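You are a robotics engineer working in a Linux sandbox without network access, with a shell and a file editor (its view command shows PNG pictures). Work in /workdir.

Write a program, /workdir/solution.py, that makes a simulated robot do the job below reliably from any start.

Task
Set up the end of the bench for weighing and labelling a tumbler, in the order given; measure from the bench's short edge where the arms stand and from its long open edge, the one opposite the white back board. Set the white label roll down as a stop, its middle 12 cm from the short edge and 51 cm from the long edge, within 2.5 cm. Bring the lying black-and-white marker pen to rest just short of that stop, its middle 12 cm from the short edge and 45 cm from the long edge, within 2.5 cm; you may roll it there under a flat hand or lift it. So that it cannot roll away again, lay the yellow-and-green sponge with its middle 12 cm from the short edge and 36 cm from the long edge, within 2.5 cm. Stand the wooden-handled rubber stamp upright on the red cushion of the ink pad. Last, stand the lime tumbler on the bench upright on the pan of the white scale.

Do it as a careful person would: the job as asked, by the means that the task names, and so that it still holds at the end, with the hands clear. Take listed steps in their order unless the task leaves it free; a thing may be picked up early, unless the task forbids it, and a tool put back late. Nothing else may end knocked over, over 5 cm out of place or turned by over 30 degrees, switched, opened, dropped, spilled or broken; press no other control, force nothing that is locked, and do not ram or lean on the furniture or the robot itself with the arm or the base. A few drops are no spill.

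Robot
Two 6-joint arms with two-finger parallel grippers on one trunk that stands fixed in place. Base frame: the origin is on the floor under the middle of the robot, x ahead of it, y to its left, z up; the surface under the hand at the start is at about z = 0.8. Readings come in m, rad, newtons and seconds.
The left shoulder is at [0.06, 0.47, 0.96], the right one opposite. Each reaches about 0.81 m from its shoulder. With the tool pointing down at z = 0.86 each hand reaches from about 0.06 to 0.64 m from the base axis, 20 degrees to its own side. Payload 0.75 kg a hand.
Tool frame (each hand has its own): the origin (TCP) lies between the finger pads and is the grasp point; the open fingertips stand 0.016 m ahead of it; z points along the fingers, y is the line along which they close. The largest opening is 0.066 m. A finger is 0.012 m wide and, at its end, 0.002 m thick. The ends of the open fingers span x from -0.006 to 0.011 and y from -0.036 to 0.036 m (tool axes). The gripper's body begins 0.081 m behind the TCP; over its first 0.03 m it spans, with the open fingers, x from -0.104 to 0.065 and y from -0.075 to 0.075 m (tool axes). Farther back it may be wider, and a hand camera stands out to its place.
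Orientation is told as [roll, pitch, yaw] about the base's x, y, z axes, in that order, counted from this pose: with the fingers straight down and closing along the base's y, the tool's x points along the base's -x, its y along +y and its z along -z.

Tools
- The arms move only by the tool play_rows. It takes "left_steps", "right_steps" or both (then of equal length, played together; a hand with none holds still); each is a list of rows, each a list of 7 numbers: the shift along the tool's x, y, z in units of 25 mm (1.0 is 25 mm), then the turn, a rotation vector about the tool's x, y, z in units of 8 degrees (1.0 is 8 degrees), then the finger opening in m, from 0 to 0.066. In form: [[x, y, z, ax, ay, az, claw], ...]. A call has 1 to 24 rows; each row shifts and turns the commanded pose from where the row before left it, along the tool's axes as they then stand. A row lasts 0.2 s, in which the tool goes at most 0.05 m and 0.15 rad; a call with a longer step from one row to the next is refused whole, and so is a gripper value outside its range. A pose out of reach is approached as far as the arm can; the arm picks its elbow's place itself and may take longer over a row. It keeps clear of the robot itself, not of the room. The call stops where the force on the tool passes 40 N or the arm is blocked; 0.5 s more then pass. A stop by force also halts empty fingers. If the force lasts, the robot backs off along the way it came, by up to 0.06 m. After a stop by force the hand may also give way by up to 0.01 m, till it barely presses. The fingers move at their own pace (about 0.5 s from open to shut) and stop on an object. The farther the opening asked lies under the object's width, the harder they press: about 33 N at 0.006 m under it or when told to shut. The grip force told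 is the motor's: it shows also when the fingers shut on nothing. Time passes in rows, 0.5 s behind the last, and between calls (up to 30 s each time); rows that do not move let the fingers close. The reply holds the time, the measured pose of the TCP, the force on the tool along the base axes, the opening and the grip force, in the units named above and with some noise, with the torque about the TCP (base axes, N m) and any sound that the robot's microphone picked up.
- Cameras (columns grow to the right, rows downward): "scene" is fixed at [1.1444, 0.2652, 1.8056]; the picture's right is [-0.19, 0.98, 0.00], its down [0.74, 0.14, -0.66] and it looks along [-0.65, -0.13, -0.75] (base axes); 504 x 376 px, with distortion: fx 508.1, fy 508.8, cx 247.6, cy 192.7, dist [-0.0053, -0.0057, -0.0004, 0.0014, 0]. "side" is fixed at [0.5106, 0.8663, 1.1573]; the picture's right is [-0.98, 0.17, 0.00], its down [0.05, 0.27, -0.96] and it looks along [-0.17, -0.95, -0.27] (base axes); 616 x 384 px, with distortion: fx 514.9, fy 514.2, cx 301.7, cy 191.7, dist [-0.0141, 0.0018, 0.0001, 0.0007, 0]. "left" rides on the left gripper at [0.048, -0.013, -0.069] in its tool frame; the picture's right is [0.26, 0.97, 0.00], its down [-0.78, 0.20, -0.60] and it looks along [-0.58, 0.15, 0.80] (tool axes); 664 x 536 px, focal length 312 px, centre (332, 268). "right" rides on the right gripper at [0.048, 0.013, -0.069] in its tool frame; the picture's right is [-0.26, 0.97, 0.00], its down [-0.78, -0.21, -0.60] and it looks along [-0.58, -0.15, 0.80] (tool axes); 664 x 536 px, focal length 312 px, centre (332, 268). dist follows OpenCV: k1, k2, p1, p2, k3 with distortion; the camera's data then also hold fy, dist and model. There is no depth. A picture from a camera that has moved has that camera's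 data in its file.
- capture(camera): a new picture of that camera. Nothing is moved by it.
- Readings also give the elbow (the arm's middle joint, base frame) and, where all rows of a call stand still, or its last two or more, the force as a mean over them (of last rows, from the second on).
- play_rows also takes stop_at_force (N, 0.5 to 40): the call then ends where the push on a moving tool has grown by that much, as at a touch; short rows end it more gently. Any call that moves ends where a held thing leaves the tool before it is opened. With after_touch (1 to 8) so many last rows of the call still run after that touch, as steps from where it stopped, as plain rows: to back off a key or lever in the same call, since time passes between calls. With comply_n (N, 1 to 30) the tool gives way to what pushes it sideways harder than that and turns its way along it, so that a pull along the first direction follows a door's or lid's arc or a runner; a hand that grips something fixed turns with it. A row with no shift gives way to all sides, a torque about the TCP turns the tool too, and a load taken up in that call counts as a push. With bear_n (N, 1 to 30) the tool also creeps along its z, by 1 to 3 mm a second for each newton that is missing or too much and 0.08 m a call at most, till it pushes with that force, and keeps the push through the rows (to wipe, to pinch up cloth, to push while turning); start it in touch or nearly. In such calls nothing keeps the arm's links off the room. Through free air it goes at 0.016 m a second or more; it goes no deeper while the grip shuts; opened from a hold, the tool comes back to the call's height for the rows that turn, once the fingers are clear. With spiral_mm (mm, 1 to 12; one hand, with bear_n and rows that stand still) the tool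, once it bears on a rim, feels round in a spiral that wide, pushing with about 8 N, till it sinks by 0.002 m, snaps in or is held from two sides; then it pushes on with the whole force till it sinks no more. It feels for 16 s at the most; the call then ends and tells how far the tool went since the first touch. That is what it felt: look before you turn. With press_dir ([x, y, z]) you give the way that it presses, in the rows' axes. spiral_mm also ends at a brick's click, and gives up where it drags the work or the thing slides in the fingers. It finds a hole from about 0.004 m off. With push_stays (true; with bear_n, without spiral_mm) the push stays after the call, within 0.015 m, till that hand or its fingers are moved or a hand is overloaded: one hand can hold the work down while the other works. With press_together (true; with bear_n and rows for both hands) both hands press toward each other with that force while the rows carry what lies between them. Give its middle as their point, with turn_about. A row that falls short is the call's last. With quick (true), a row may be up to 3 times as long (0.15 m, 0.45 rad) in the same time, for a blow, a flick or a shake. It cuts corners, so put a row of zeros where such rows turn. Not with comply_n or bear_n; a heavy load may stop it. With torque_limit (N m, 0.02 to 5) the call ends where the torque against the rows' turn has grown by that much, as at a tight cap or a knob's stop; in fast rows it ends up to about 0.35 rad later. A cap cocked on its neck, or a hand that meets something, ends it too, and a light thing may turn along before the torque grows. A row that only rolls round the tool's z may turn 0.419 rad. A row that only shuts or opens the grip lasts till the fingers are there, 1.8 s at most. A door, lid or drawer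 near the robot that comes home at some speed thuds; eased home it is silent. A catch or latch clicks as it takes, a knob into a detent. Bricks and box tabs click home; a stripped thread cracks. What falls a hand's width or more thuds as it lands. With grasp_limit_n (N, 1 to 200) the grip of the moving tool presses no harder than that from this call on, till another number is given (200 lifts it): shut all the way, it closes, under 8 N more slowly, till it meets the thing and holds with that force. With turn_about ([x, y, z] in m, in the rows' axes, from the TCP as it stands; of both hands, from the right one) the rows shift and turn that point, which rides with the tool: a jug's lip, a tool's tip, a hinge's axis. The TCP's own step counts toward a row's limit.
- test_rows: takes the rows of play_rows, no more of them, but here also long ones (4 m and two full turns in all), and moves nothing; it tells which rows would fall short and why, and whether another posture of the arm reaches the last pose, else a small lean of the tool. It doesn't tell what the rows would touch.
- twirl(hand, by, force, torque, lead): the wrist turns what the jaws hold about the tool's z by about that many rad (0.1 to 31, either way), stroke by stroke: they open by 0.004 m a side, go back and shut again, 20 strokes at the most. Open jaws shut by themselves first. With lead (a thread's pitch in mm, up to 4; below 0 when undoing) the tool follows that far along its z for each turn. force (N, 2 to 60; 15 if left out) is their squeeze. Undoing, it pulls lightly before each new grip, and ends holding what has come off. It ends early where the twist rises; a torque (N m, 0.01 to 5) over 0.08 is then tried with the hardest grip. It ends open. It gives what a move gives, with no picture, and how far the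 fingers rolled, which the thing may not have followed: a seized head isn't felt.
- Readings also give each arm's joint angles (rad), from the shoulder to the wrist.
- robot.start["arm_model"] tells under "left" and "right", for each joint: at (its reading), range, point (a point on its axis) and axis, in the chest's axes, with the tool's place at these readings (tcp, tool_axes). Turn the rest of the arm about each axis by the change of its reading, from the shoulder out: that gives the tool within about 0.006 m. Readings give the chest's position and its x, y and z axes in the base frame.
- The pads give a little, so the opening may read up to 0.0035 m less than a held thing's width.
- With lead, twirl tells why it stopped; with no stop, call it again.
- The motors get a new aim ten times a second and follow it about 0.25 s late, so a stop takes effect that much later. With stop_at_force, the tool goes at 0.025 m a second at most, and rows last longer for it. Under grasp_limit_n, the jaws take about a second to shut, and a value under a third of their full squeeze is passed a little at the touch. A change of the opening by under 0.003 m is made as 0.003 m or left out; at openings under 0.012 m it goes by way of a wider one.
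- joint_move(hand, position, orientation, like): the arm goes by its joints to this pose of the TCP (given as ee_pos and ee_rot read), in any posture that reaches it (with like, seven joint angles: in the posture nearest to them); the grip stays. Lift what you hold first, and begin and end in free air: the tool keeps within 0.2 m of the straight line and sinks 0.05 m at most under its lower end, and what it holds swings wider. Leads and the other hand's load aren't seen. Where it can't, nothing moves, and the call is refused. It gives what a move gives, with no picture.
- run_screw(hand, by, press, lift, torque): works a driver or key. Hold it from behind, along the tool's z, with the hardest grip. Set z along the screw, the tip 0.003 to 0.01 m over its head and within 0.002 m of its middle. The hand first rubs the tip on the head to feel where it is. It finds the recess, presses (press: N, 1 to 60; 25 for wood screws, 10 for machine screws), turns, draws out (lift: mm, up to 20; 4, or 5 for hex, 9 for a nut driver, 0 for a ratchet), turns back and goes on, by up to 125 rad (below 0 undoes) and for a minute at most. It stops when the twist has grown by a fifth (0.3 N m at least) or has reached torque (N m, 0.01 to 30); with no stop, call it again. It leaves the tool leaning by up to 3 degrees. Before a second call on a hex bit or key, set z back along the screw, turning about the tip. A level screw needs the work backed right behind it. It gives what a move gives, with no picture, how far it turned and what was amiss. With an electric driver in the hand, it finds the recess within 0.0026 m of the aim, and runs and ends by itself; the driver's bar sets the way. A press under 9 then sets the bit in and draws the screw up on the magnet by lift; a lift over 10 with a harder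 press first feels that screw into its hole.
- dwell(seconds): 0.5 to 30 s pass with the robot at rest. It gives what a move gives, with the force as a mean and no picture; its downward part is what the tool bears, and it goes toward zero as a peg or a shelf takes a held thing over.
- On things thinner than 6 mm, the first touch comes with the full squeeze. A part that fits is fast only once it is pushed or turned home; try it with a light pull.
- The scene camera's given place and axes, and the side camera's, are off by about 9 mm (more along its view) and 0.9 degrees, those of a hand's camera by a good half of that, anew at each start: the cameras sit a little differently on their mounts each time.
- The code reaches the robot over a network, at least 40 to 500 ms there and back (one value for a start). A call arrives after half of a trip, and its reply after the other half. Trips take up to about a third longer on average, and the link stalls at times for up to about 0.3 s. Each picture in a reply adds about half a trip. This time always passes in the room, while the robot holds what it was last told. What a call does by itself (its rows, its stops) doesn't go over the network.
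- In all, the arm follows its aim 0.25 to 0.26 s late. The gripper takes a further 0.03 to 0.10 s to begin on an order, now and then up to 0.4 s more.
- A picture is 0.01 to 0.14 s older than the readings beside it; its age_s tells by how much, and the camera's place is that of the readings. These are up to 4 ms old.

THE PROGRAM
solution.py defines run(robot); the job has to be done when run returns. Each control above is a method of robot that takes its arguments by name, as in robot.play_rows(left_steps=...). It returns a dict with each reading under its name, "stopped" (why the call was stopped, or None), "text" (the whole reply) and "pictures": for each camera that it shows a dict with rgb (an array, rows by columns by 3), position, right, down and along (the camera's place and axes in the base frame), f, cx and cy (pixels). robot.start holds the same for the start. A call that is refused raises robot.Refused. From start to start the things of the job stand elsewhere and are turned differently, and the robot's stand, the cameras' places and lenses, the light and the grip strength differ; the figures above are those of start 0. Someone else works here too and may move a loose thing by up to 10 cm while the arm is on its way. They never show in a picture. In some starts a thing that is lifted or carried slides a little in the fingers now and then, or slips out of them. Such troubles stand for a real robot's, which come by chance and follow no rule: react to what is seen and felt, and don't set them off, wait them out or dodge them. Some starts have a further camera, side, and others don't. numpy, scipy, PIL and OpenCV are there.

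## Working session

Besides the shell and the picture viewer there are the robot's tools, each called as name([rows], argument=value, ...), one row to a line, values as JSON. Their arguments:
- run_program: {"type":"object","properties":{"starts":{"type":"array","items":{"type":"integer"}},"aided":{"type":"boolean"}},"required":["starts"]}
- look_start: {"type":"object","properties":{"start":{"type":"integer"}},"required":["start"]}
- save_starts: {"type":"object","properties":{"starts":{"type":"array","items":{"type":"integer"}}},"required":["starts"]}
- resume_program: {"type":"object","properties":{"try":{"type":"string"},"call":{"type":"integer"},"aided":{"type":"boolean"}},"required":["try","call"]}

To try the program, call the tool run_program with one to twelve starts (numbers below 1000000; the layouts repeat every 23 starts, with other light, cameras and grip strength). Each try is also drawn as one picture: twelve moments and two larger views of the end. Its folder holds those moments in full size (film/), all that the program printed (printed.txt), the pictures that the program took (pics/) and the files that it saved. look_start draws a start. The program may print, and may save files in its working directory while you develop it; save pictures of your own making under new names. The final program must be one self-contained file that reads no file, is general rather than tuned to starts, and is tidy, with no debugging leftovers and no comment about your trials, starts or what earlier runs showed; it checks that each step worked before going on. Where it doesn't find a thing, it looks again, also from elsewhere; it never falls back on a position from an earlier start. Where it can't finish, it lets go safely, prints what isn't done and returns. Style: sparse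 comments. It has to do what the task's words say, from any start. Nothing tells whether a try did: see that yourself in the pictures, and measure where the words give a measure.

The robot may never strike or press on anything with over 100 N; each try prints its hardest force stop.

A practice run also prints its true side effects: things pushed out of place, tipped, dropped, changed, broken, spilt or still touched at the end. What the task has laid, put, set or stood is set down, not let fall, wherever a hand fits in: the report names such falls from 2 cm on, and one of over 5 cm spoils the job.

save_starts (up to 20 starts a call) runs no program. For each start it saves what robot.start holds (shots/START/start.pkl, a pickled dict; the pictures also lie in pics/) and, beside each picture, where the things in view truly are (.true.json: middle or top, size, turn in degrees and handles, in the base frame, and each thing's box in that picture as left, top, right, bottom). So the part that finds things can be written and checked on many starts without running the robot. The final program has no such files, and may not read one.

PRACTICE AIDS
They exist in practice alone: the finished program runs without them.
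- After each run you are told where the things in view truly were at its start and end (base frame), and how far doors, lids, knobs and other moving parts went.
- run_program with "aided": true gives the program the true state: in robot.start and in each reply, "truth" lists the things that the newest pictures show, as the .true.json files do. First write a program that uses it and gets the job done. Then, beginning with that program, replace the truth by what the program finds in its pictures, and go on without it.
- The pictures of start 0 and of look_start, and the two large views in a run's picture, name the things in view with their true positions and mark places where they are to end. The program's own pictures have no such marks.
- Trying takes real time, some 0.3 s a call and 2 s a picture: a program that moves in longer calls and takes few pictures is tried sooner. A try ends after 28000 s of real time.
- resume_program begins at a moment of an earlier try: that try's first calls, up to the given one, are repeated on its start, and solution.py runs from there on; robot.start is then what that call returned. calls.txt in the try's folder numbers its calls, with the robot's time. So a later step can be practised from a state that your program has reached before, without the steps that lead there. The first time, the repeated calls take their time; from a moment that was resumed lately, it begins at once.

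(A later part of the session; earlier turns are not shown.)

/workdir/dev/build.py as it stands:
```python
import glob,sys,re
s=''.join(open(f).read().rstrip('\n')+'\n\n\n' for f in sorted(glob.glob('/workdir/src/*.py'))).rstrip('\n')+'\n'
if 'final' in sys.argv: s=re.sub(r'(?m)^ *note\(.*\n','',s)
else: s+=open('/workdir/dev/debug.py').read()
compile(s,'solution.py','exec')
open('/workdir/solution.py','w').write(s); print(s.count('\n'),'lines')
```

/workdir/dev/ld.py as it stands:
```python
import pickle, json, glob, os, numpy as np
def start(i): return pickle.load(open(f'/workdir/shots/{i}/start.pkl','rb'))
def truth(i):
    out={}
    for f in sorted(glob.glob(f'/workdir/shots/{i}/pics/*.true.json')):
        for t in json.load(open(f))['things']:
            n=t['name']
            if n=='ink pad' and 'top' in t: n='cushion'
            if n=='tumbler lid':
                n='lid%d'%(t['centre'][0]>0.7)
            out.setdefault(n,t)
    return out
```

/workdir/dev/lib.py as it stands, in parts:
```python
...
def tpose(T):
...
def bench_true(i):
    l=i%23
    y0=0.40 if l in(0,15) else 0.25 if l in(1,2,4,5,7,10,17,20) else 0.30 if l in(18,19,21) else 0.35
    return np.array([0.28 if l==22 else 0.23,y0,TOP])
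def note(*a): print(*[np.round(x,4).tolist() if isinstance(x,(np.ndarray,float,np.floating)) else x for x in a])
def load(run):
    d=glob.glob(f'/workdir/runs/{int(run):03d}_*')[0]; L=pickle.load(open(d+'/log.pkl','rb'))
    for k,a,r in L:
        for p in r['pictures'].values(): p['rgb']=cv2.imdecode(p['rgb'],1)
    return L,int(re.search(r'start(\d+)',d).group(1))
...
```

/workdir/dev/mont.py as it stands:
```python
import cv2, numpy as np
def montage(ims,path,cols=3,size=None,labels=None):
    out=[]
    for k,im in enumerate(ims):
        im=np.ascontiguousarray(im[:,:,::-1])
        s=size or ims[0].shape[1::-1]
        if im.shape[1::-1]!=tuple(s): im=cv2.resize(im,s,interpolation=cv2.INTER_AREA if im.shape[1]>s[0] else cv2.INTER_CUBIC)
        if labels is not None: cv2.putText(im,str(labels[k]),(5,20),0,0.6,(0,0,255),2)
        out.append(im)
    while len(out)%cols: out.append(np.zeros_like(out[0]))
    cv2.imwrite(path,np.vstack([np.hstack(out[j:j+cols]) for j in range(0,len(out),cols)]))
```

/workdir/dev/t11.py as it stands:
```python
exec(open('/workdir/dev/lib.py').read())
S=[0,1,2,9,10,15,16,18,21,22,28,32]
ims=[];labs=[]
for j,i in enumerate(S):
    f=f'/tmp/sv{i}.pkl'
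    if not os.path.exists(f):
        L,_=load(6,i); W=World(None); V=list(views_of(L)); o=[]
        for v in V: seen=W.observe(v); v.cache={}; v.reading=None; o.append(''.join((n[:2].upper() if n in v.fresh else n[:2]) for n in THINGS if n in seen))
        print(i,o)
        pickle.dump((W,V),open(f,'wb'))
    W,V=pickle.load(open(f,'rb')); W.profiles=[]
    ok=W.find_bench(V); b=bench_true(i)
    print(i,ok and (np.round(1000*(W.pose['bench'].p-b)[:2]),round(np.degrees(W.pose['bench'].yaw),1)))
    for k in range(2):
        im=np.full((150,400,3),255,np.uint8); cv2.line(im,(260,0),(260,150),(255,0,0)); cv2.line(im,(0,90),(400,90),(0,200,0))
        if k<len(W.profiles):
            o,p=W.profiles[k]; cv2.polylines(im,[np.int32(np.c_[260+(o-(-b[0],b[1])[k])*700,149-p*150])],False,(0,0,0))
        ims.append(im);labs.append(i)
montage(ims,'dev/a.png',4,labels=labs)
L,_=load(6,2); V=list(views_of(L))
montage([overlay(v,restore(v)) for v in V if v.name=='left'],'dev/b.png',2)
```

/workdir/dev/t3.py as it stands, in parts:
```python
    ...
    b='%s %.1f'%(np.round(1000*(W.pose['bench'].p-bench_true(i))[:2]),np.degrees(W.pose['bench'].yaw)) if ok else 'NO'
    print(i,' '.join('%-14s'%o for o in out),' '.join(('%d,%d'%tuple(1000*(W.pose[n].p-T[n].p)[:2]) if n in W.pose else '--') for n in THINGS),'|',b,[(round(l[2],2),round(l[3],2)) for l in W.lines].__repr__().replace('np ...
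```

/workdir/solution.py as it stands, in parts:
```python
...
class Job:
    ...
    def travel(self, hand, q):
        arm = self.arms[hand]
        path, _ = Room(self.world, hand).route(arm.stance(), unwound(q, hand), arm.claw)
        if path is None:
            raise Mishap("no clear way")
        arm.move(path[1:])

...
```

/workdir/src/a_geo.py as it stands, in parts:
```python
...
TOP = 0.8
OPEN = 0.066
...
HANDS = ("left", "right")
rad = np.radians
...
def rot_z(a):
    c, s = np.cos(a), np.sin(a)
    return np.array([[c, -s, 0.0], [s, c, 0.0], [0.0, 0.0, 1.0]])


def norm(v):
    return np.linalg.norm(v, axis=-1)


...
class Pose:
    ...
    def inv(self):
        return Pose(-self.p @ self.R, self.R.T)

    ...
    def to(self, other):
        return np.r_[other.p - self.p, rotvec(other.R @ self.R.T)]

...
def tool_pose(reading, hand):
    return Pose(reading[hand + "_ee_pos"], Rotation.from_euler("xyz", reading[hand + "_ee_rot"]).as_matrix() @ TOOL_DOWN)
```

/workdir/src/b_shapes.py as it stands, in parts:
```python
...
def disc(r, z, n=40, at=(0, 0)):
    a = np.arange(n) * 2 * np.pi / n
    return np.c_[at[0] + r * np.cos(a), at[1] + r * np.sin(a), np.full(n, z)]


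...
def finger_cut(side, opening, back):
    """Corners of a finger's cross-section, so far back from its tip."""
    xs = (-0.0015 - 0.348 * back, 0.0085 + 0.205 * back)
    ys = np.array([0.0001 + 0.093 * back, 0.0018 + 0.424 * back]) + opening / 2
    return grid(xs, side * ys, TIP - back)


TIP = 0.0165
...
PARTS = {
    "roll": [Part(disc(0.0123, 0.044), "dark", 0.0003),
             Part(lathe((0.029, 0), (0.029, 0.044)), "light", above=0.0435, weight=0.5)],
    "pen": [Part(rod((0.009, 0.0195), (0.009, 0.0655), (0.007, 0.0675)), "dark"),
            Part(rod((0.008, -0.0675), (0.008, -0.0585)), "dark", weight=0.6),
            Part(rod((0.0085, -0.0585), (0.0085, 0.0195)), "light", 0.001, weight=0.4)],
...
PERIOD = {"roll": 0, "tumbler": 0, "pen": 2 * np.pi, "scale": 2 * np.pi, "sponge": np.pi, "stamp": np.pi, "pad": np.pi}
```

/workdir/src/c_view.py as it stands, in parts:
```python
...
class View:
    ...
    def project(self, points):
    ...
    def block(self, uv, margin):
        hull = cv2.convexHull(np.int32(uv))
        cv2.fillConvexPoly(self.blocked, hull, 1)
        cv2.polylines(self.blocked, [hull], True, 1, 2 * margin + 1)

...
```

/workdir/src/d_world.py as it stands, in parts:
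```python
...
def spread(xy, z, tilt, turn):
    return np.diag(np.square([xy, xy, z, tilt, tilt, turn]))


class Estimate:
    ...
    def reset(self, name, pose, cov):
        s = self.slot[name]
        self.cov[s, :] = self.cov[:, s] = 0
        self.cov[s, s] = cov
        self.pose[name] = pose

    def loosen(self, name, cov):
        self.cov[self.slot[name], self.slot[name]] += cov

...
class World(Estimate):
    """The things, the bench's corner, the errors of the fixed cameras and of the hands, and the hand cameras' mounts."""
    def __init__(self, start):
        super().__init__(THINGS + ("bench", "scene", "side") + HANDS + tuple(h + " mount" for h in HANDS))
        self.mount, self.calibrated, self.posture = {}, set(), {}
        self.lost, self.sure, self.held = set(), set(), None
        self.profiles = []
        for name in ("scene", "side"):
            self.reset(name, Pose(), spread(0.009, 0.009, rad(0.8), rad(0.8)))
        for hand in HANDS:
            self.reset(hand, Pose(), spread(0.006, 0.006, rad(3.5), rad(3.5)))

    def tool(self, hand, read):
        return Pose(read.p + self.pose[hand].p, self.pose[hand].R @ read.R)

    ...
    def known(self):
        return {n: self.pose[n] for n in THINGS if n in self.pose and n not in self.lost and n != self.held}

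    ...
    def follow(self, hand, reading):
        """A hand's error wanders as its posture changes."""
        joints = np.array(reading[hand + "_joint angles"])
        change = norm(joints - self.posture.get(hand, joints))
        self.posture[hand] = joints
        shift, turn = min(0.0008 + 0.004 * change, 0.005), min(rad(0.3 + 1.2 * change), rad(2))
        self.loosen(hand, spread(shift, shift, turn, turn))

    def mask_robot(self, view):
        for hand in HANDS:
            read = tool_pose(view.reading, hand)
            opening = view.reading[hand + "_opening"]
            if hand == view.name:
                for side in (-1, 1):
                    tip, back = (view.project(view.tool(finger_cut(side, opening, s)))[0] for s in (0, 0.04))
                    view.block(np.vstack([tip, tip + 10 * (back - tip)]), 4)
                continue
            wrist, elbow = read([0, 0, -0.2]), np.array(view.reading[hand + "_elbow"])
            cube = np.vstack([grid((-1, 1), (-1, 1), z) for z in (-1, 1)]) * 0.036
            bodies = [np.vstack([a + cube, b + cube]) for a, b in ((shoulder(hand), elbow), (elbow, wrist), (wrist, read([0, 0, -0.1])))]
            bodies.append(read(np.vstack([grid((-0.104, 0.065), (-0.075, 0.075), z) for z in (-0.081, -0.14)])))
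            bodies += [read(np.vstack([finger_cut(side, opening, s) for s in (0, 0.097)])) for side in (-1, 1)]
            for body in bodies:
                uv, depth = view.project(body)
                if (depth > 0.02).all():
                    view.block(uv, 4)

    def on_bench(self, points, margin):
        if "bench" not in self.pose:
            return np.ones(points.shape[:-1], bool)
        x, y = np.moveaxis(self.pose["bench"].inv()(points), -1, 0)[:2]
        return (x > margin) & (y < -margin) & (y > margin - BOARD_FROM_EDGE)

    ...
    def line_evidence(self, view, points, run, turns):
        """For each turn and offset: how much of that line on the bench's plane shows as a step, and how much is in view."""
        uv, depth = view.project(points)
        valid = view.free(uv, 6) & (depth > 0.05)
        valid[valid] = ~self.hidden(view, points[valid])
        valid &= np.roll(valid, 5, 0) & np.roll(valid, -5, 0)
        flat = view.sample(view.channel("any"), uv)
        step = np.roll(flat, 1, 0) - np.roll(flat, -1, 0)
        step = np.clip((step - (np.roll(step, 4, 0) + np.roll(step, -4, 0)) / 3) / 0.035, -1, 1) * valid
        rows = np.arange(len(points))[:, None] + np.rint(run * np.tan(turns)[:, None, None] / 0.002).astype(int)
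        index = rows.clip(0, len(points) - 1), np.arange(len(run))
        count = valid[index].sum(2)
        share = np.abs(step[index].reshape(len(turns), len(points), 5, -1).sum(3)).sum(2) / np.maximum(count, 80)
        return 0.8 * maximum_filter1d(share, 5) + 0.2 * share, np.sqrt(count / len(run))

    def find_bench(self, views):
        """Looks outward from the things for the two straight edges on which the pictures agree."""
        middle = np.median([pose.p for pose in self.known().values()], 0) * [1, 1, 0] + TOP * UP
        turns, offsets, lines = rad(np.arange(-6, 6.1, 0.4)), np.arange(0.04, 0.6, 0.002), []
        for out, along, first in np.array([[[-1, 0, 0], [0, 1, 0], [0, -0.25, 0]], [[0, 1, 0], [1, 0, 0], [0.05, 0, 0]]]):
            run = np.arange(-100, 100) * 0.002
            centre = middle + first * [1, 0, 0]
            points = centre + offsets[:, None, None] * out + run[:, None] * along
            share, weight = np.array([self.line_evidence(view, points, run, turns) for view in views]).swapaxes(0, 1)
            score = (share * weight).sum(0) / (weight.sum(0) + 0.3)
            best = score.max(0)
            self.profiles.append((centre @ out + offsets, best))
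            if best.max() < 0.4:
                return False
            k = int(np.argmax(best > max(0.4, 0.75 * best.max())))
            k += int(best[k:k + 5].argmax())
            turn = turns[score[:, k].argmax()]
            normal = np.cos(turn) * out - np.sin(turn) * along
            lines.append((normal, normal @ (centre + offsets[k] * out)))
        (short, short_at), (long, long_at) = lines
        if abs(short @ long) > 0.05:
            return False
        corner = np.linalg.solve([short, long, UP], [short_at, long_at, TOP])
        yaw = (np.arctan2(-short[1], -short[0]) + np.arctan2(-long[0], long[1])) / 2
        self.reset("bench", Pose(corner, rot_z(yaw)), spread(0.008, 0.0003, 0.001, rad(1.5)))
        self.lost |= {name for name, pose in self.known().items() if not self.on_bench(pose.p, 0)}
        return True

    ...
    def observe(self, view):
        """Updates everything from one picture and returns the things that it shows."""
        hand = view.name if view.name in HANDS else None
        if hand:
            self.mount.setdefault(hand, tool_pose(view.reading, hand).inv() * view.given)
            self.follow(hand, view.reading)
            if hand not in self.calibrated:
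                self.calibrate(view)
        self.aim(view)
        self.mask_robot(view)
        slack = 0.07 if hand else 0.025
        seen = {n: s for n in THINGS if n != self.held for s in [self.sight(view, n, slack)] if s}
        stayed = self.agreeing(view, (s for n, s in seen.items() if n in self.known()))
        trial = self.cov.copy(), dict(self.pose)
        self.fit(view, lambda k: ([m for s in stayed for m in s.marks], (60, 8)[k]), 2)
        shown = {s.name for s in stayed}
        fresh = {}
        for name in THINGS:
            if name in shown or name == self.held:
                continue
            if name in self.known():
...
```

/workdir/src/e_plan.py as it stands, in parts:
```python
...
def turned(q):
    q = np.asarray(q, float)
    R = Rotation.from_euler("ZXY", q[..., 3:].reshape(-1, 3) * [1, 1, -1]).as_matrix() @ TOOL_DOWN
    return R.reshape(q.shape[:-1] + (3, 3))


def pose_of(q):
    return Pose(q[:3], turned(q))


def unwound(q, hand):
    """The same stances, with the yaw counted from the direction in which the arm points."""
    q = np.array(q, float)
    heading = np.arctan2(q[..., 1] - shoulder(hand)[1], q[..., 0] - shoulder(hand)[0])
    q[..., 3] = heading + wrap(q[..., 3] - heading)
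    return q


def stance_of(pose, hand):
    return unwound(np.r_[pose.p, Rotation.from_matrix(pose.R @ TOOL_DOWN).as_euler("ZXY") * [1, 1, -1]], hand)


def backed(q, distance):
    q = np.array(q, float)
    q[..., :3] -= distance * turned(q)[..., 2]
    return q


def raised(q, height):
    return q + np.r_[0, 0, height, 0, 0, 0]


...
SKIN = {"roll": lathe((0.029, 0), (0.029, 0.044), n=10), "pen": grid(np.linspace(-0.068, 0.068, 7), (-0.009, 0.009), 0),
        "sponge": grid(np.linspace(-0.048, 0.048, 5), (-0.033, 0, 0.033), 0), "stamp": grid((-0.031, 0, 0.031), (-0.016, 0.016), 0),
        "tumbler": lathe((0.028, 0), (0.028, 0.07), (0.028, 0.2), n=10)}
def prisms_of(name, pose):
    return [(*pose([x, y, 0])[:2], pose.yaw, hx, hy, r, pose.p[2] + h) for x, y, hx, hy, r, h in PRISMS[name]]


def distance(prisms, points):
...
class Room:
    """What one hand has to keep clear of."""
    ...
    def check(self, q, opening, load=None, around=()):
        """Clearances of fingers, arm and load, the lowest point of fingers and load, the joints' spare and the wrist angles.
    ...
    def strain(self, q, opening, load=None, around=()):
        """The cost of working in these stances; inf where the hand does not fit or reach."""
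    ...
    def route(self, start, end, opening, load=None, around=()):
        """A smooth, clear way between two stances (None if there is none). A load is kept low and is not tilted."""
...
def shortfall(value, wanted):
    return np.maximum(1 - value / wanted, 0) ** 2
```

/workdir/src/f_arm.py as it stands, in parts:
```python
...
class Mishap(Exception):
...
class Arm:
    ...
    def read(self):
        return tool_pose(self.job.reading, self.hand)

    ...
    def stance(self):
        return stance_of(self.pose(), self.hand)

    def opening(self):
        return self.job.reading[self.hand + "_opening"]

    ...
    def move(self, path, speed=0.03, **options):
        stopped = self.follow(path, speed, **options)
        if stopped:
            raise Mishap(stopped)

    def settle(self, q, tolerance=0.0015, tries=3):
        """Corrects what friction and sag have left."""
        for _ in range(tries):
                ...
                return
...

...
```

View /workdir/dev/a.png

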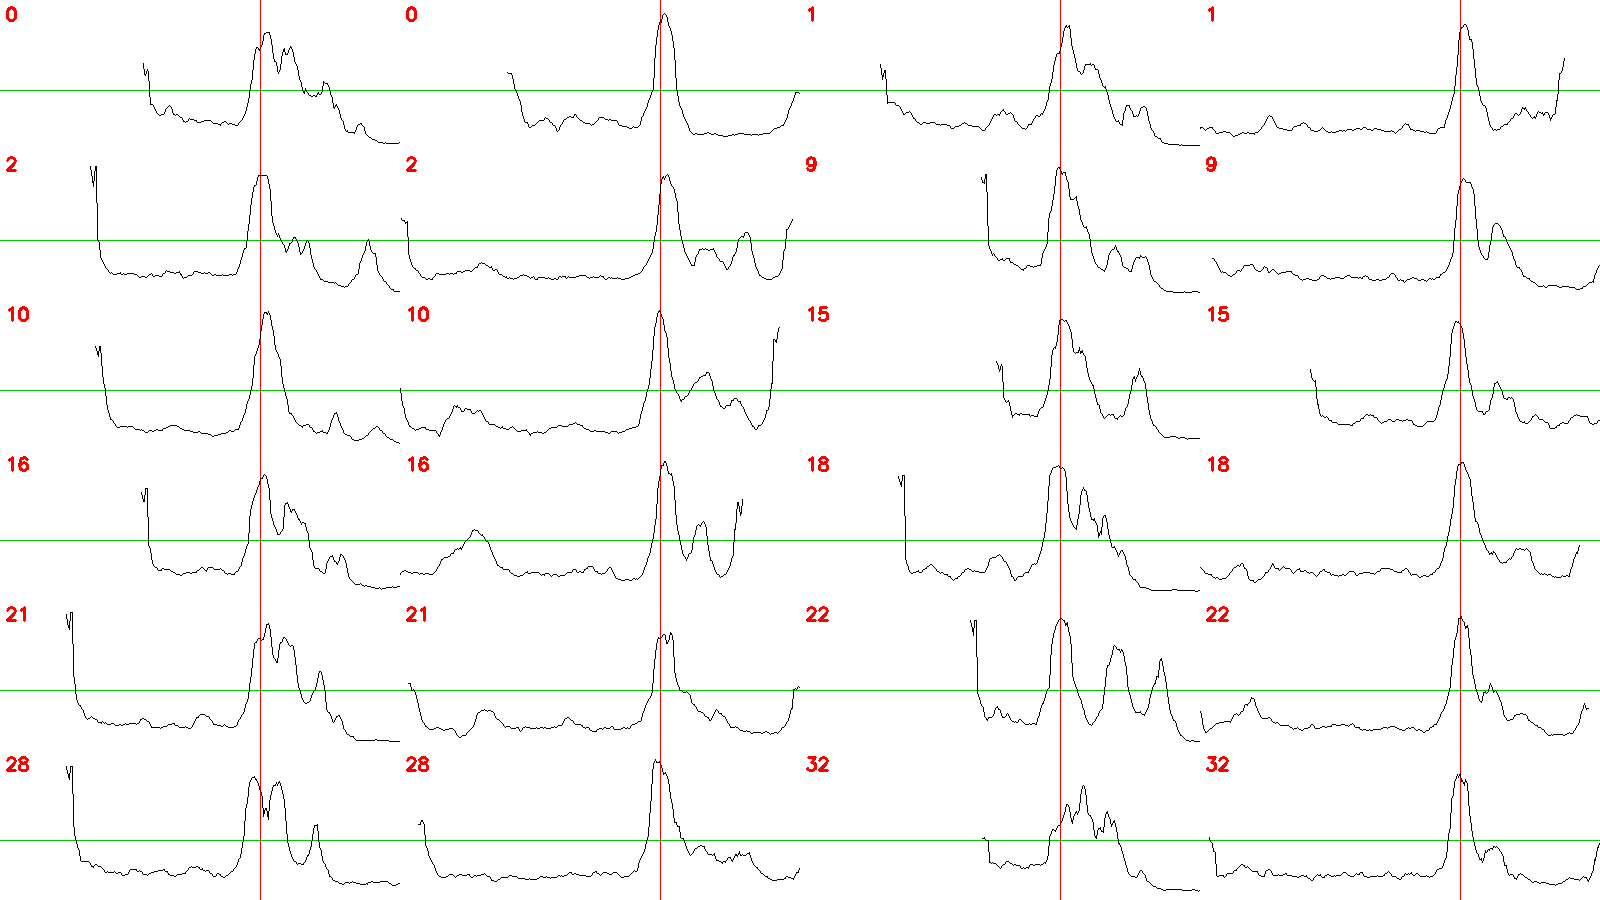

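View /workdir/dev/b.png

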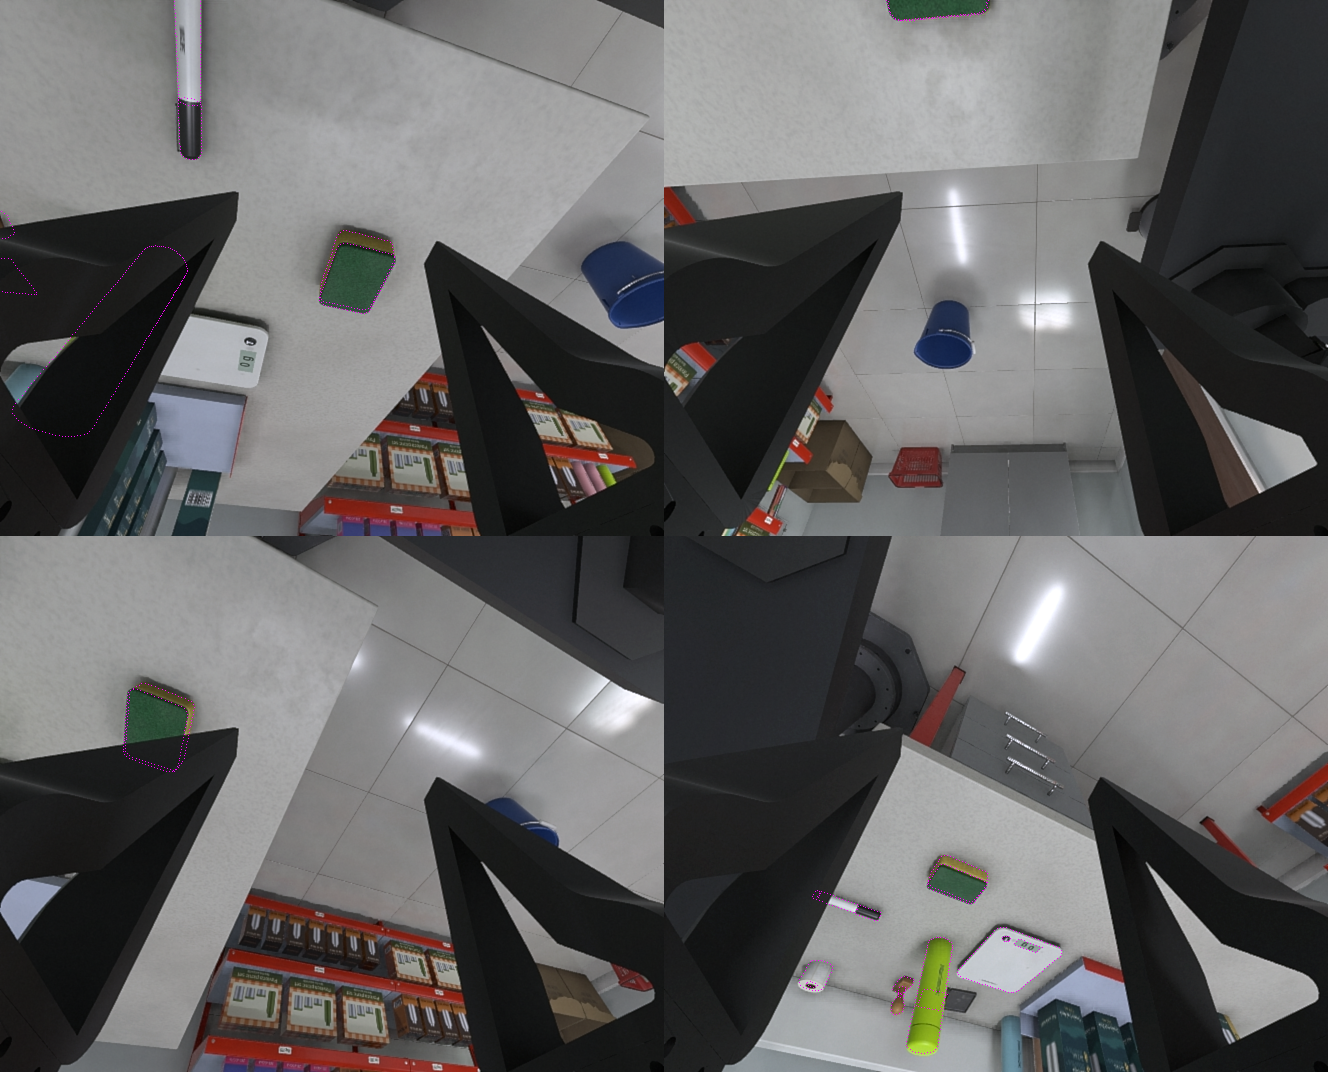

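```bash
cd /workdir; export OMP_NUM_THREADS=1 OPENBLAS_NUM_THREADS=1; python - <<'E'
p='src/d_world.py'; s=open(p).read()
s=s.replace('''        valid &= np.roll(valid, 5, 0) & np.roll(valid, -5, 0)
''','''        valid[:5] = valid[-5:] = False
        valid &= np.roll(valid, 5, 0) & np.roll(valid, -5, 0)
''')
s=s.replace("np.arange(0.04, 0.6, 0.002), []","np.arange(0.02, 0.6, 0.002), []")
s=s.replace("        self.profiles = []\n","        self.profiles = []\n        self.grip, self.far = None, 0.0\n")
s=s.replace('''                    view.block(np.vstack([tip, tip + 10 * (back - tip)]), 4)
                continue
''','''                    view.block(np.vstack([tip, tip + 10 * (back - tip)]), 4)
                continue
''')
s=s.replace('''    def on_bench(self''','''    def mask_load(self, view):
        hand, grip = self.grip
        pose = (view.tool if view.name == hand else self.tool(hand, tool_pose(view.reading, hand))) * grip
        for part in PARTS[self.held]:
            uv, depth = view.project(pose(part.points))
            if (depth > 0.01).sum() > 2:
                view.block(uv[depth > 0.01], 14 if view.name == hand else 4)

    def on_bench(self''')
s=s.replace('''        self.mask_robot(view)
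''','''        self.mask_robot(view)
        if self.held:
            self.mask_load(view)
''')
open(p,'w').write(s)
E
cat > src/g_job.py <<'E'
# ---------------------------------------------------------------- the job

ORDER = ("roll", "pen", "sponge", "stamp", "tumbler")
FROM_SHORT_EDGE = 0.12
FROM_LONG_EDGE = {"roll": 0.51, "pen": 0.45, "sponge": 0.36}
SUPPORT = {"stamp": ("pad", (0, 0, 0.014)), "tumbler": ("scale", (0, -0.018, 0.018))}
PARK = {"left": np.array([0.33, 0.42, 1.15, rad(-75), 0, 0]), "right": np.array([0.3, -0.42, 1.15, rad(75), 0, 0])}
PINCH = np.array([0.0035, 0, 0.005])


class Hold:
    """How a thing is taken: its width there, the height of the pinch, the openings, and the choices left to the planner."""

    def __init__(self, width, height, wide, shut, pitches, rolls=(0,), along=(0,), square=False):
        self.width, self.height, self.wide, self.shut, self.square = width, height, wide, shut, square
        self.pitches, self.rolls, self.along = rad(pitches), rad(rolls), along
        self.loose = min(width + 0.012, OPEN)


HOLDS = {"roll": Hold(0.058, 0.025, OPEN, 0.0, (0, 10, 20, 30, 40)),
         "pen": Hold(0.018, 0.009, 0.036, 0.0, (0, 12, 24, 34), (0, -8, 8, -16, 16), (0, -0.015, 0.015), True),
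         "sponge": Hold(0.066, 0.019, OPEN, 0.04, (0, 10, 20, 30), along=(0, -0.012, 0.012), square=True),
         "stamp": Hold(0.03, 0.0625, 0.056, 0.0, (0, 12, 24, 36, 48)),
         "tumbler": Hold(0.056, 0.14, OPEN, 0.0, (30, 40, 50, 58, 66, 74))}


class Plan:
    def __init__(self, name, hand, grip, turn, offset):
        self.name, self.hand, self.grip, self.turn, self.offset = name, hand, grip, turn, offset


class Job:
    def __init__(self, robot):
        self.robot, self.reading = robot, robot.start
        self.world = World(robot.start)
        self.arms = {hand: Arm(self, hand) for hand in HANDS}
        self.cameras = [c for c in ("scene", "side") if c in robot.start["pictures"]]
        self.views = []

    def look(self, *cameras):
        seen = set()
        for camera in cameras:
            self.views.append(View(camera, self.robot.capture(camera=camera)["pictures"][camera], self.reading))
            seen |= self.world.observe(self.views[-1])
        return seen

    def travel(self, hand, q):
        arm = self.arms[hand]
        path, _ = Room(self.world, hand).route(arm.stance(), unwound(q, hand), arm.claw)
        if path is None:
            raise Mishap("no clear way")
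        arm.move(path[1:])

    def park(self, hand):
        if norm(self.arms[hand].pose().p - PARK[hand][:3]) > 0.04:
            self.travel(hand, PARK[hand])

    def survey(self):
        world = self.world
        for camera in self.cameras + list(HANDS):
            self.views.append(View(camera, self.robot.start["pictures"][camera], self.reading))
            world.observe(self.views[-1])
        y = np.clip(max(pose.p[1] for pose in world.known().values()), 0.05, 0.3)
        for hand, q in [("right", [0.33, y - 0.37, 1.14, 0, 0, 0]), ("right", PARK["right"]), ("left", [0.4, y - 0.08, 1.13, rad(60), 0, 0]),
                        ("left", [0.3, y - 0.02, 1.14, rad(-5), 0, 0]), ("left", PARK["left"])]:
            self.travel(hand, q)
            self.look(hand)
        self.look(*self.cameras)
        world.find_bench(self.views)
        world.far = max(pose.p[0] for pose in world.known().values()) + 0.07

    # -- where things are to go

    def target(self, name):
        if name in SUPPORT:
            support, place = SUPPORT[name]
            return Pose(self.world.pose[support](place), rot_z(self.world.pose[support].yaw))
        bench = self.world.pose["bench"]
        return Pose(bench([FROM_SHORT_EDGE, -FROM_LONG_EDGE[name], 0]), rot_z(bench.yaw))

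    def goal(self, plan):
        return self.target(plan.name) * Pose(plan.offset, rot_z(plan.turn))

    def in_place(self, name):
        if name not in self.world.known():
            return False
        there = self.target(name).inv() * self.world.pose[name]
        if name == "stamp":
            return (np.abs(there(SKIN[name])[:, :2]) < (0.05, 0.032)).all()
        return norm(there.p[:2]) < (0.04 if name == "tumbler" else 0.015)

    def goals(self, name):
        """The turns and offsets with which a thing may be set down, with their costs."""
        leeway = {"pen": (0, -7, 7, -14, 14), "sponge": (0, -12, 12, -24, 24, -36, 36), "stamp": (0, -10, 10, -20, 20)}.get(name)
        turns = [(rad(a + b), (a / 18) ** 2) for a in leeway for b in (0, 180)] if leeway else [(rad(a), 0) for a in range(0, 360, 20)]
        step = {"tumbler": 0.022, "stamp": 0}.get(name, 0.007)
        offsets = np.vstack([np.zeros(3), disc(step, 0, 8)]) if step else np.zeros((1, 3))
        room = Room(self.world, "left", (name, SUPPORT.get(name, [None])[0]))
        for turn, cost in turns:
            for offset in offsets:
                gap = distance(room.prisms, (self.target(name) * Pose(offset, rot_z(turn)))(SKIN[name])).min()
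                if gap > 0.003:
                    yield turn, offset, cost + 0.8 * offset.any() + 4 * shortfall(gap, 0.015)

    def takes(self, name):
        """The stances in which a thing may be taken, with their costs."""
        hold, pose = HOLDS[name], self.world.pose[name]
        yaws = pose.yaw + rad([0, 180] if hold.square else np.arange(0, 360, 15))
        yaw, roll, pitch, along = (a.ravel() for a in np.meshgrid(yaws, hold.rolls, hold.pitches, hold.along))
        q = np.c_[pose(np.c_[along, 0 * along, 0 * along + hold.height]), yaw, roll, pitch]
        R = turned(q)
        q[:, :3] -= R @ PINCH
        tips = np.vstack([finger_cut(side, hold.wide, 0) for side in (-1, 1)])
        q[:, 2] = np.maximum(q[:, 2], pose.p[2] + 0.0015 - (R[:, 2] @ tips.T).min(1))
        return q, (roll / rad(13)) ** 2 + (along / 0.02) ** 2 + 0.6 * (pitch - hold.pitches[0]) / rad(30)

    def choose(self, name):
        hold, pose, target = HOLDS[name], self.world.pose[name], self.target(name)
        takes, costs = self.takes(name)
        goals = list(self.goals(name))
        turn, offset, goal_cost = (np.array(a) for a in zip(*goals))
        options = []
        for hand in HANDS:
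            room = Room(self.world, hand, (name,))
            around = prisms_of(name, pose)
            taking = costs + np.mean([room.strain(backed(takes, d), hold.wide, around=around) for d in (0, 0, 0.03, 0.06, 0.1)], 0) * 2
            good = np.flatnonzero(np.isfinite(taking))
            swing = target.yaw + turn - pose.yaw
            sets = np.repeat(takes[good, None], len(goals), 1)
            sets[..., :3] = np.einsum("gij,kj->kgi", np.array([rot_z(a) for a in swing]), takes[good, :3] - pose.p) + target(offset)
            sets[..., 3] += swing
            sets = unwound(sets, hand)
            spare = room.spare(sets) if len(good) else np.zeros((0, len(goals)))
            rough = taking[good, None] + goal_cost + 0.35 * np.abs(sets[..., 3] - unwound(takes[good], hand)[:, None, 3])
            order = np.argsort(np.where(spare > 0, rough + 3 * shortfall(spare, 0.35), np.inf).ravel())[:min((spare > 0).sum(), 2500)]
            k, g = np.unravel_index(order, rough.shape)
            total = rough[k, g] + np.mean([room.strain(backed(sets[k, g], d), hold.loose) for d in (0, 0, 0.03, 0.06, 0.09)], 0) * 2
            options += [(total[i], hand, good[k[i]], g[i], sets[k[i], g[i]]) for i in np.flatnonzero(np.isfinite(total))]
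        best, tried = (np.inf, None), []
        for cost, hand, k, g, q in sorted(options, key=lambda o: o[0]):
            key = np.r_[hand == "left", takes[k, 3] * 2, takes[k, 5] * 8, q[3] * 2]
            if any(np.abs(key - other).max() < 0.9 for other in tried):
                continue
            if cost + 0.5 > best[0] or len(tried) >= (12 if best[1] is None else 4):
                break
            tried.append(key)
            plan = Plan(name, hand, pose_of(takes[k]).inv() * pose, turn[g], offset[g])
            _, way = self.carry_route(plan, raised(unwound(takes[k], hand), self.lift(pose)))
            best = min(best, (cost + way, plan), key=lambda b: b[0])
            note("   option", hand, np.degrees(unwound(takes[k], hand)[3:]).round(), np.degrees(q[3]).round(), offset[g], cost, way)
        return best[1]

    @staticmethod
    def lift(pose):
        return max(TOP + 0.028 - pose.p[2], 0.018)

    def setting(self, plan):
        return stance_of(self.goal(plan) * plan.grip.inv(), plan.hand)

    def taking(self, plan):
        return stance_of(self.world.pose[plan.name] * plan.grip.inv(), plan.hand)

    def carry_route(self, plan, start):
        end = raised(self.setting(plan), self.lift(self.goal(plan)))
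        return Room(self.world, plan.hand, (plan.name,)).route(start, end, HOLDS[plan.name].width, plan.grip(SKIN[plan.name]))

    def standoff(self, plan):
        """How far back along the fingers their tips are clear of the thing."""
        backs = np.arange(0.02, 0.15, 0.005)
        tips = plan.grip.inv()(np.c_[0 * backs, 0 * backs, TIP - backs])
        return backs[np.argmax(distance(prisms_of(plan.name, Pose()), tips) > 0.011)]

    # -- one thing, from its place to its goal

    def take(self, plan):
        world, arm, name, hold = self.world, self.arms[plan.hand], plan.name, HOLDS[plan.name]
        near = self.standoff(plan)
        arm.claw = OPEN
        self.travel(plan.hand, backed(self.taking(plan), near + 0.06))
        for back, limit in ((near, 0.02), (near, 0.008)):
            before = world.pose[name]
            world.loosen(name, spread(0.002, 0, 0, rad(2) if PERIOD[name] else 0))
            if name not in self.look(plan.hand):
                raise Mishap("not in sight")
            if norm(world.pose[name].p - before.p) > limit:
                raise Mishap("moved")
            note("  miss", 1000 * arm.pose().to(pose_of(backed(self.taking(plan), back))))
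            arm.move(backed(self.taking(plan), back), 0.015)
            arm.settle(backed(self.taking(plan), back), 0.001)
        if hold.wide < OPEN:
            arm.grip(hold.wide)
        stopped = arm.follow(self.taking(plan), 0.008)
        note("  down", stopped, 1000 * arm.pose().to(pose_of(self.taking(plan))), self.reading[plan.hand + "_contact_force"])
        arm.settle(self.taking(plan), 0.002, 1)
        self.look(plan.hand)
        note("  before grip", 1000 * arm.pose().to(pose_of(self.taking(plan))))
        arm.grip(hold.shut)
        note("  gripped", arm.opening(), self.reading[plan.hand + "_gripper_force"])
        grip = arm.pose().inv() * world.pose[name]
        grip.p[1] -= grip([0, 0, hold.height])[1]
        plan.grip = grip
        world.held, world.grip = name, (plan.hand, grip)

    def put(self, plan):
        world, arm, name, hold = self.world, self.arms[plan.hand], plan.name, HOLDS[plan.name]
        up = raised(arm.stance(), self.lift(world.pose[name]))
        path, _ = self.carry_route(plan, up)
        arm.move(up, 0.01)
        note("  lifted", arm.opening(), 1000 * arm.pose().to(pose_of(up)))
        self.look(plan.hand)
        arm.move(path[1:], 0.02)
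        note("  carried", arm.opening(), 1000 * arm.pose().to(pose_of(path[-1])))
        self.look("scene", plan.hand)
        arm.move(raised(self.setting(plan), 0.01), 0.008)
        arm.settle(raised(self.setting(plan), 0.008), 0.002, 1)
        stopped = arm.follow(raised(self.setting(plan), -0.005), 0.003, stop_at_force=6)
        note("  set", stopped, 1000 * arm.pose().to(pose_of(self.setting(plan))), self.reading[plan.hand + "_contact_force"])
        arm.grip(hold.loose)
        pose = arm.pose() * plan.grip
        world.reset(name, Pose([*pose.p[:2], self.goal(plan).p[2]], rot_z(pose.yaw)), spread(0.005, 0.0003, 0.003, 0.1 if PERIOD[name] else 0))
        world.held = None
        arm.move(backed(arm.stance(), self.standoff(plan)), 0.01, rest=0)
        arm.claw = OPEN
        arm.move(backed(arm.stance(), 0.04), 0.015)
        self.look(plan.hand)

    def bring(self, name):
        for _ in range(3):
            plan = self.choose(name)
            note("PLAN", name, plan.hand)
            self.park("left" if plan.hand == "right" else "right")
            try:
                self.take(plan)
            except Mishap as mishap:
                note("MISHAP", mishap)
                self.look("scene")
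                continue
            self.put(plan)
            note("PLACED", name, self.in_place(name), 1000 * (self.target(name).inv() * self.world.pose[name]).p)
            return


def run(robot):
    job = Job(robot)
    job.survey()
    for name in ORDER:
        job.bring(name)
    for hand in HANDS:
        job.park(hand)
    job.look(*job.cameras)
E
cat > dev/t12.py <<'E'
exec(open('/workdir/dev/lib.py').read())
import time
class R: pass
quiet=len(sys.argv)>3
if quiet: note=lambda *a:None
for i in range(int(sys.argv[1]),int(sys.argv[2])):
    r=R(); r.start=start(i); J=Job(r); W=J.world; T=tpose(truth(i))
    for n in T: W.pose[n]=T[n]
    W.pose['bench']=Pose(bench_true(i)); W.far=max(p.p[0] for p in T.values())+0.07
    out=[]
    for n in ORDER:
        t=time.time(); p=J.choose(n)
        if p is None: out.append(n+' NONE'); W.pose[n]=J.target(n); continue
        q=J.taking(p); s=J.setting(p); path,c=J.carry_route(p,raised(q,J.lift(W.pose[n])))
        room=Room(W,p.hand,(n,)); near,arm,low,spare,_=room.check(path,HOLDS[n].width,p.grip(SKIN[n]))
        out.append('%s %s y%d>%d r%d p%d %s gap%d,%d h%d %.0fs'%(n[:2],p.hand[0],*np.degrees([q[3],s[3],q[4],q[5]]),'o' if p.offset.any() else '',1000*near.min(),1000*arm.min(),1000*low.max(),time.time()-t))
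        W.pose[n]=J.goal(p)
    print(i,' | '.join(out))
E
python dev/t11.py | tr '\n' ' ' | sed 's/np.float64//g;s/array//g'; (python dev/t12.py 0 12 q > /tmp/a.txt & python dev/t12.py 12 23 q > /tmp/b.txt; wait); echo; cat /tmp/a.txt /tmp/b.txt
```

```text
0 (([3., 4.]), (0.0)) 1 (([-3.,  8.]), (-0.2)) 2 (([-2., -0.]), (0.8)) 9 (([1., 5.]), (0.0)) 10 (([-7., -1.]), (0.0)) 15 (([-1., -7.]), (0.6)) 16 (([-4.,  4.]), (0.4)) 18 (([ 9., -6.]), (0.4)) 21 (([ 0., -3.]), (0.0)) 22 (([4., 0.]), (0.0)) 28 (([16., -7.]), (-0.4)) 32 (([-10.,  -3.]), (-0.2)) 
0 ro r y2>29 r0 p20  gap33,38 h30 1s | pe l y0>0 r-7 p12 o gap14,43 h28 1s | sp l y0>0 r0 p9  gap19,32 h35 1s | st r y40>48 r0 p36  gap16,26 h37 0s | tu l y-26>-20 r0 p40  gap14,36 h36 1s
1 ro r y42>54 r0 p0  gap24,34 h32 1s | pe r y0>0 r0 p24 o gap18,35 h33 1s | sp l y0>-12 r0 p29  gap32,70 h28 0s | st r y64>35 r0 p36  gap16,32 h36 0s | tu r y56>34 r0 p50  gap14,53 h35 1s
2 ro r y-56>-20 r0 p29  gap40,39 h28 1s | pe r y0>0 r-7 p0 o gap20,35 h27 1s | sp l y0>-12 r0 p29  gap34,70 h27 0s | st r y-36>-18 r0 p12  gap11,48 h38 0s | tu r y4>19 r0 p50  gap15,60 h35 1s
3 ro r y-61>4 r0 p29  gap31,35 h30 1s | pe r y0>0 r0 p24 o gap20,41 h33 1s | sp l y0>0 r0 p9  gap41,57 h27 0s | st r y-19>-22 r0 p36  gap16,26 h36 0s | tu r y14>24 r0 p49  gap15,60 h36 1s
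4 ro r y-60>-20 r0 p30  gap33,32 h28 1s | pe r y0>-6 r-7 p24  gap19,31 h34 0s | sp l y0>-12 r0 p29  gap43,56 h28 0s | st r y-46>27 r0 p23  gap16,27 h36 0s | tu r y20>29 r0 p40  gap15,33 h36 1s
5 ro r y20>29 r0 p0  gap55,67 h27 0s | pe r y0>0 r0 p24 o gap20,41 h28 1s | sp l y0>-12 r0 p29  gap32,56 h29 0s | st r y2>-60 r0 p24  gap16,28 h36 0s | tu r y29>19 r0 p39  gap14,36 h36 1s
6 ro r y75>75 r0 p0  gap49,31 h30 1s | pe r y0>0 r0 p24 o gap20,27 h32 1s | sp l y0>0 r0 p9  gap41,34 h29 1s | st r y-103>48 r0 p36  gap16,25 h35 0s | tu r y9>34 r0 p50  gap15,81 h37 1s
7 ro r y60>59 r0 p0  gap42,45 h29 1s | pe r y0>0 r-7 p12  gap15,34 h28 1s | sp l y0>-12 r0 p29  gap38,70 h28 0s | st r y52>11 r0 p36  gap16,29 h35 0s | tu r y45>25 r0 p40  gap14,87 h35 1s
8 ro r y63>75 r0 p0  gap59,37 h29 1s | pe l y0>-7 r-7 p34  gap19,31 h30 1s | sp l y0>0 r0 p19  gap41,33 h29 1s | st r y45>-43 r0 p12  gap11,39 h37 0s | tu r y71>44 r0 p49  gap15,46 h36 1s
9 ro r y-77>4 r0 p29  gap4,15 h33 0s | pe r y0>0 r0 p12 o gap21,28 h30 1s | sp l y0>0 r0 p9  gap41,32 h29 1s | st r y23>-31 r0 p24  gap16,36 h35 0s | tu r y21>39 r0 p50  gap14,51 h35 1s
10 ro r y-46>-20 r0 p30  gap30,24 h28 1s | pe r y0>0 r-7 p12  gap15,39 h30 1s | sp l y0>-12 r0 p29  gap27,70 h27 0s | st r y44>-1 r0 p12  gap15,25 h35 0s | tu r y43>35 r0 p39  gap15,32 h37 1s
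11 ro r y34>34 r0 p0  gap54,44 h33 1s | pe l y0>0 r-15 p24  gap17,38 h27 1s | sp l y0>0 r0 p19  gap47,41 h30 0s | st r y8>13 r0 p36  gap16,22 h35 0s | tu r y21>39 r0 p50  gap14,85 h35 1s
12 ro r y-34>-5 r0 p30  gap12,24 h34 1s | pe l y0>0 r-15 p12  gap17,37 h29 1s | sp l y0>0 r0 p9  gap47,45 h31 1s | st r y25>-33 r0 p24  gap16,35 h35 0s | tu r y35>29 r0 p50 o gap14,71 h36 1s
13 ro r y-45>-29 r0 p39  gap22,20 h28 0s | pe r y0>0 r0 p24 o gap20,34 h30 1s | sp l y0>0 r0 p9  gap41,55 h27 0s | st r y65>-26 r0 p35  gap16,25 h36 0s | tu r y19>24 r0 p50 o gap15,81 h35 1s
14 ro r y57>54 r0 p19  gap34,22 h30 1s | pe r y0>0 r-7 p24 o gap21,26 h30 1s | sp l y0>0 r0 p9  gap41,51 h27 0s | st r y51>-2 r0 p24  gap16,29 h34 0s | tu r y17>29 r0 p50  gap14,55 h36 1s
15 ro r y53>44 r0 p0  gap74,86 h27 0s | pe l y0>0 r-15 p0  gap6,11 h37 1s | sp l y0>12 r0 p29  gap12,24 h28 1s | st r y56>38 r0 p36  gap7,24 h36 0s | tu l y-46>-45 r0 p30  gap14,42 h35 1s
16 ro r y14>29 r0 p0  gap26,35 h32 1s | pe l y0>-7 r-7 p24 o gap23,45 h29 1s | sp l y0>0 r0 p9  gap34,25 h30 1s | st r y-9>-8 r0 p24  gap16,25 h35 0s | tu r y11>30 r0 p50  gap14,55 h35 1s
17 ro r y82>65 r0 p0  gap37,16 h28 1s | pe r y0>0 r-7 p0  gap16,41 h28 1s | sp l y0>-12 r0 p29  gap38,70 h27 0s | st r y-46>-20 r0 p48  gap16,33 h35 0s | tu r y6>15 r0 p50  gap15,120 h36 1s
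18 roll NONE | pe r y0>-6 r0 p34  gap17,52 h34 1s | sp l y0>-12 r0 p19  gap43,65 h27 0s | st r y61>-18 r0 p24  gap16,26 h35 0s | tu r y63>29 r0 p49  gap14,55 h37 1s
19 ro r y34>45 r0 p0  gap83,65 h27 0s | pe l y0>-13 r-7 p34  gap20,61 h31 0s | sp l y0>-12 r0 p19  gap43,57 h27 0s | st r y0>5 r0 p24  gap16,21 h35 0s | tu r y14>35 r0 p49  gap14,53 h35 1s
20 ro r y-13>-10 r0 p0  gap56,37 h28 1s | pe r y0>0 r0 p24 o gap20,28 h33 1s | sp r y0>0 r0 p29  gap41,67 h27 0s | st r y-32>-48 r0 p36  gap16,42 h36 1s | tu r y8>19 r0 p49  gap15,60 h36 1s
21 ro r y-56>-10 r0 p30  gap18,21 h31 0s | pe r y0>-7 r0 p34  gap17,54 h31 1s | sp l y0>0 r0 p29  gap26,59 h30 0s | st r y-18>-30 r0 p24  gap16,26 h35 0s | tu r y19>20 r0 p50  gap13,60 h35 1s
22 ro r y53>55 r0 p0  gap28,32 h28 1s | pe r y0>0 r0 p12 o gap21,38 h29 1s | sp l y0>0 r0 p19  gap41,32 h35 1s | st r y-43>-26 r0 p24  gap16,34 h35 0s | tu r y24>29 r0 p50  gap15,55 h36 1s
```

```bash
cd /workdir; python dev/build.py
```

```text
1336 lines
```

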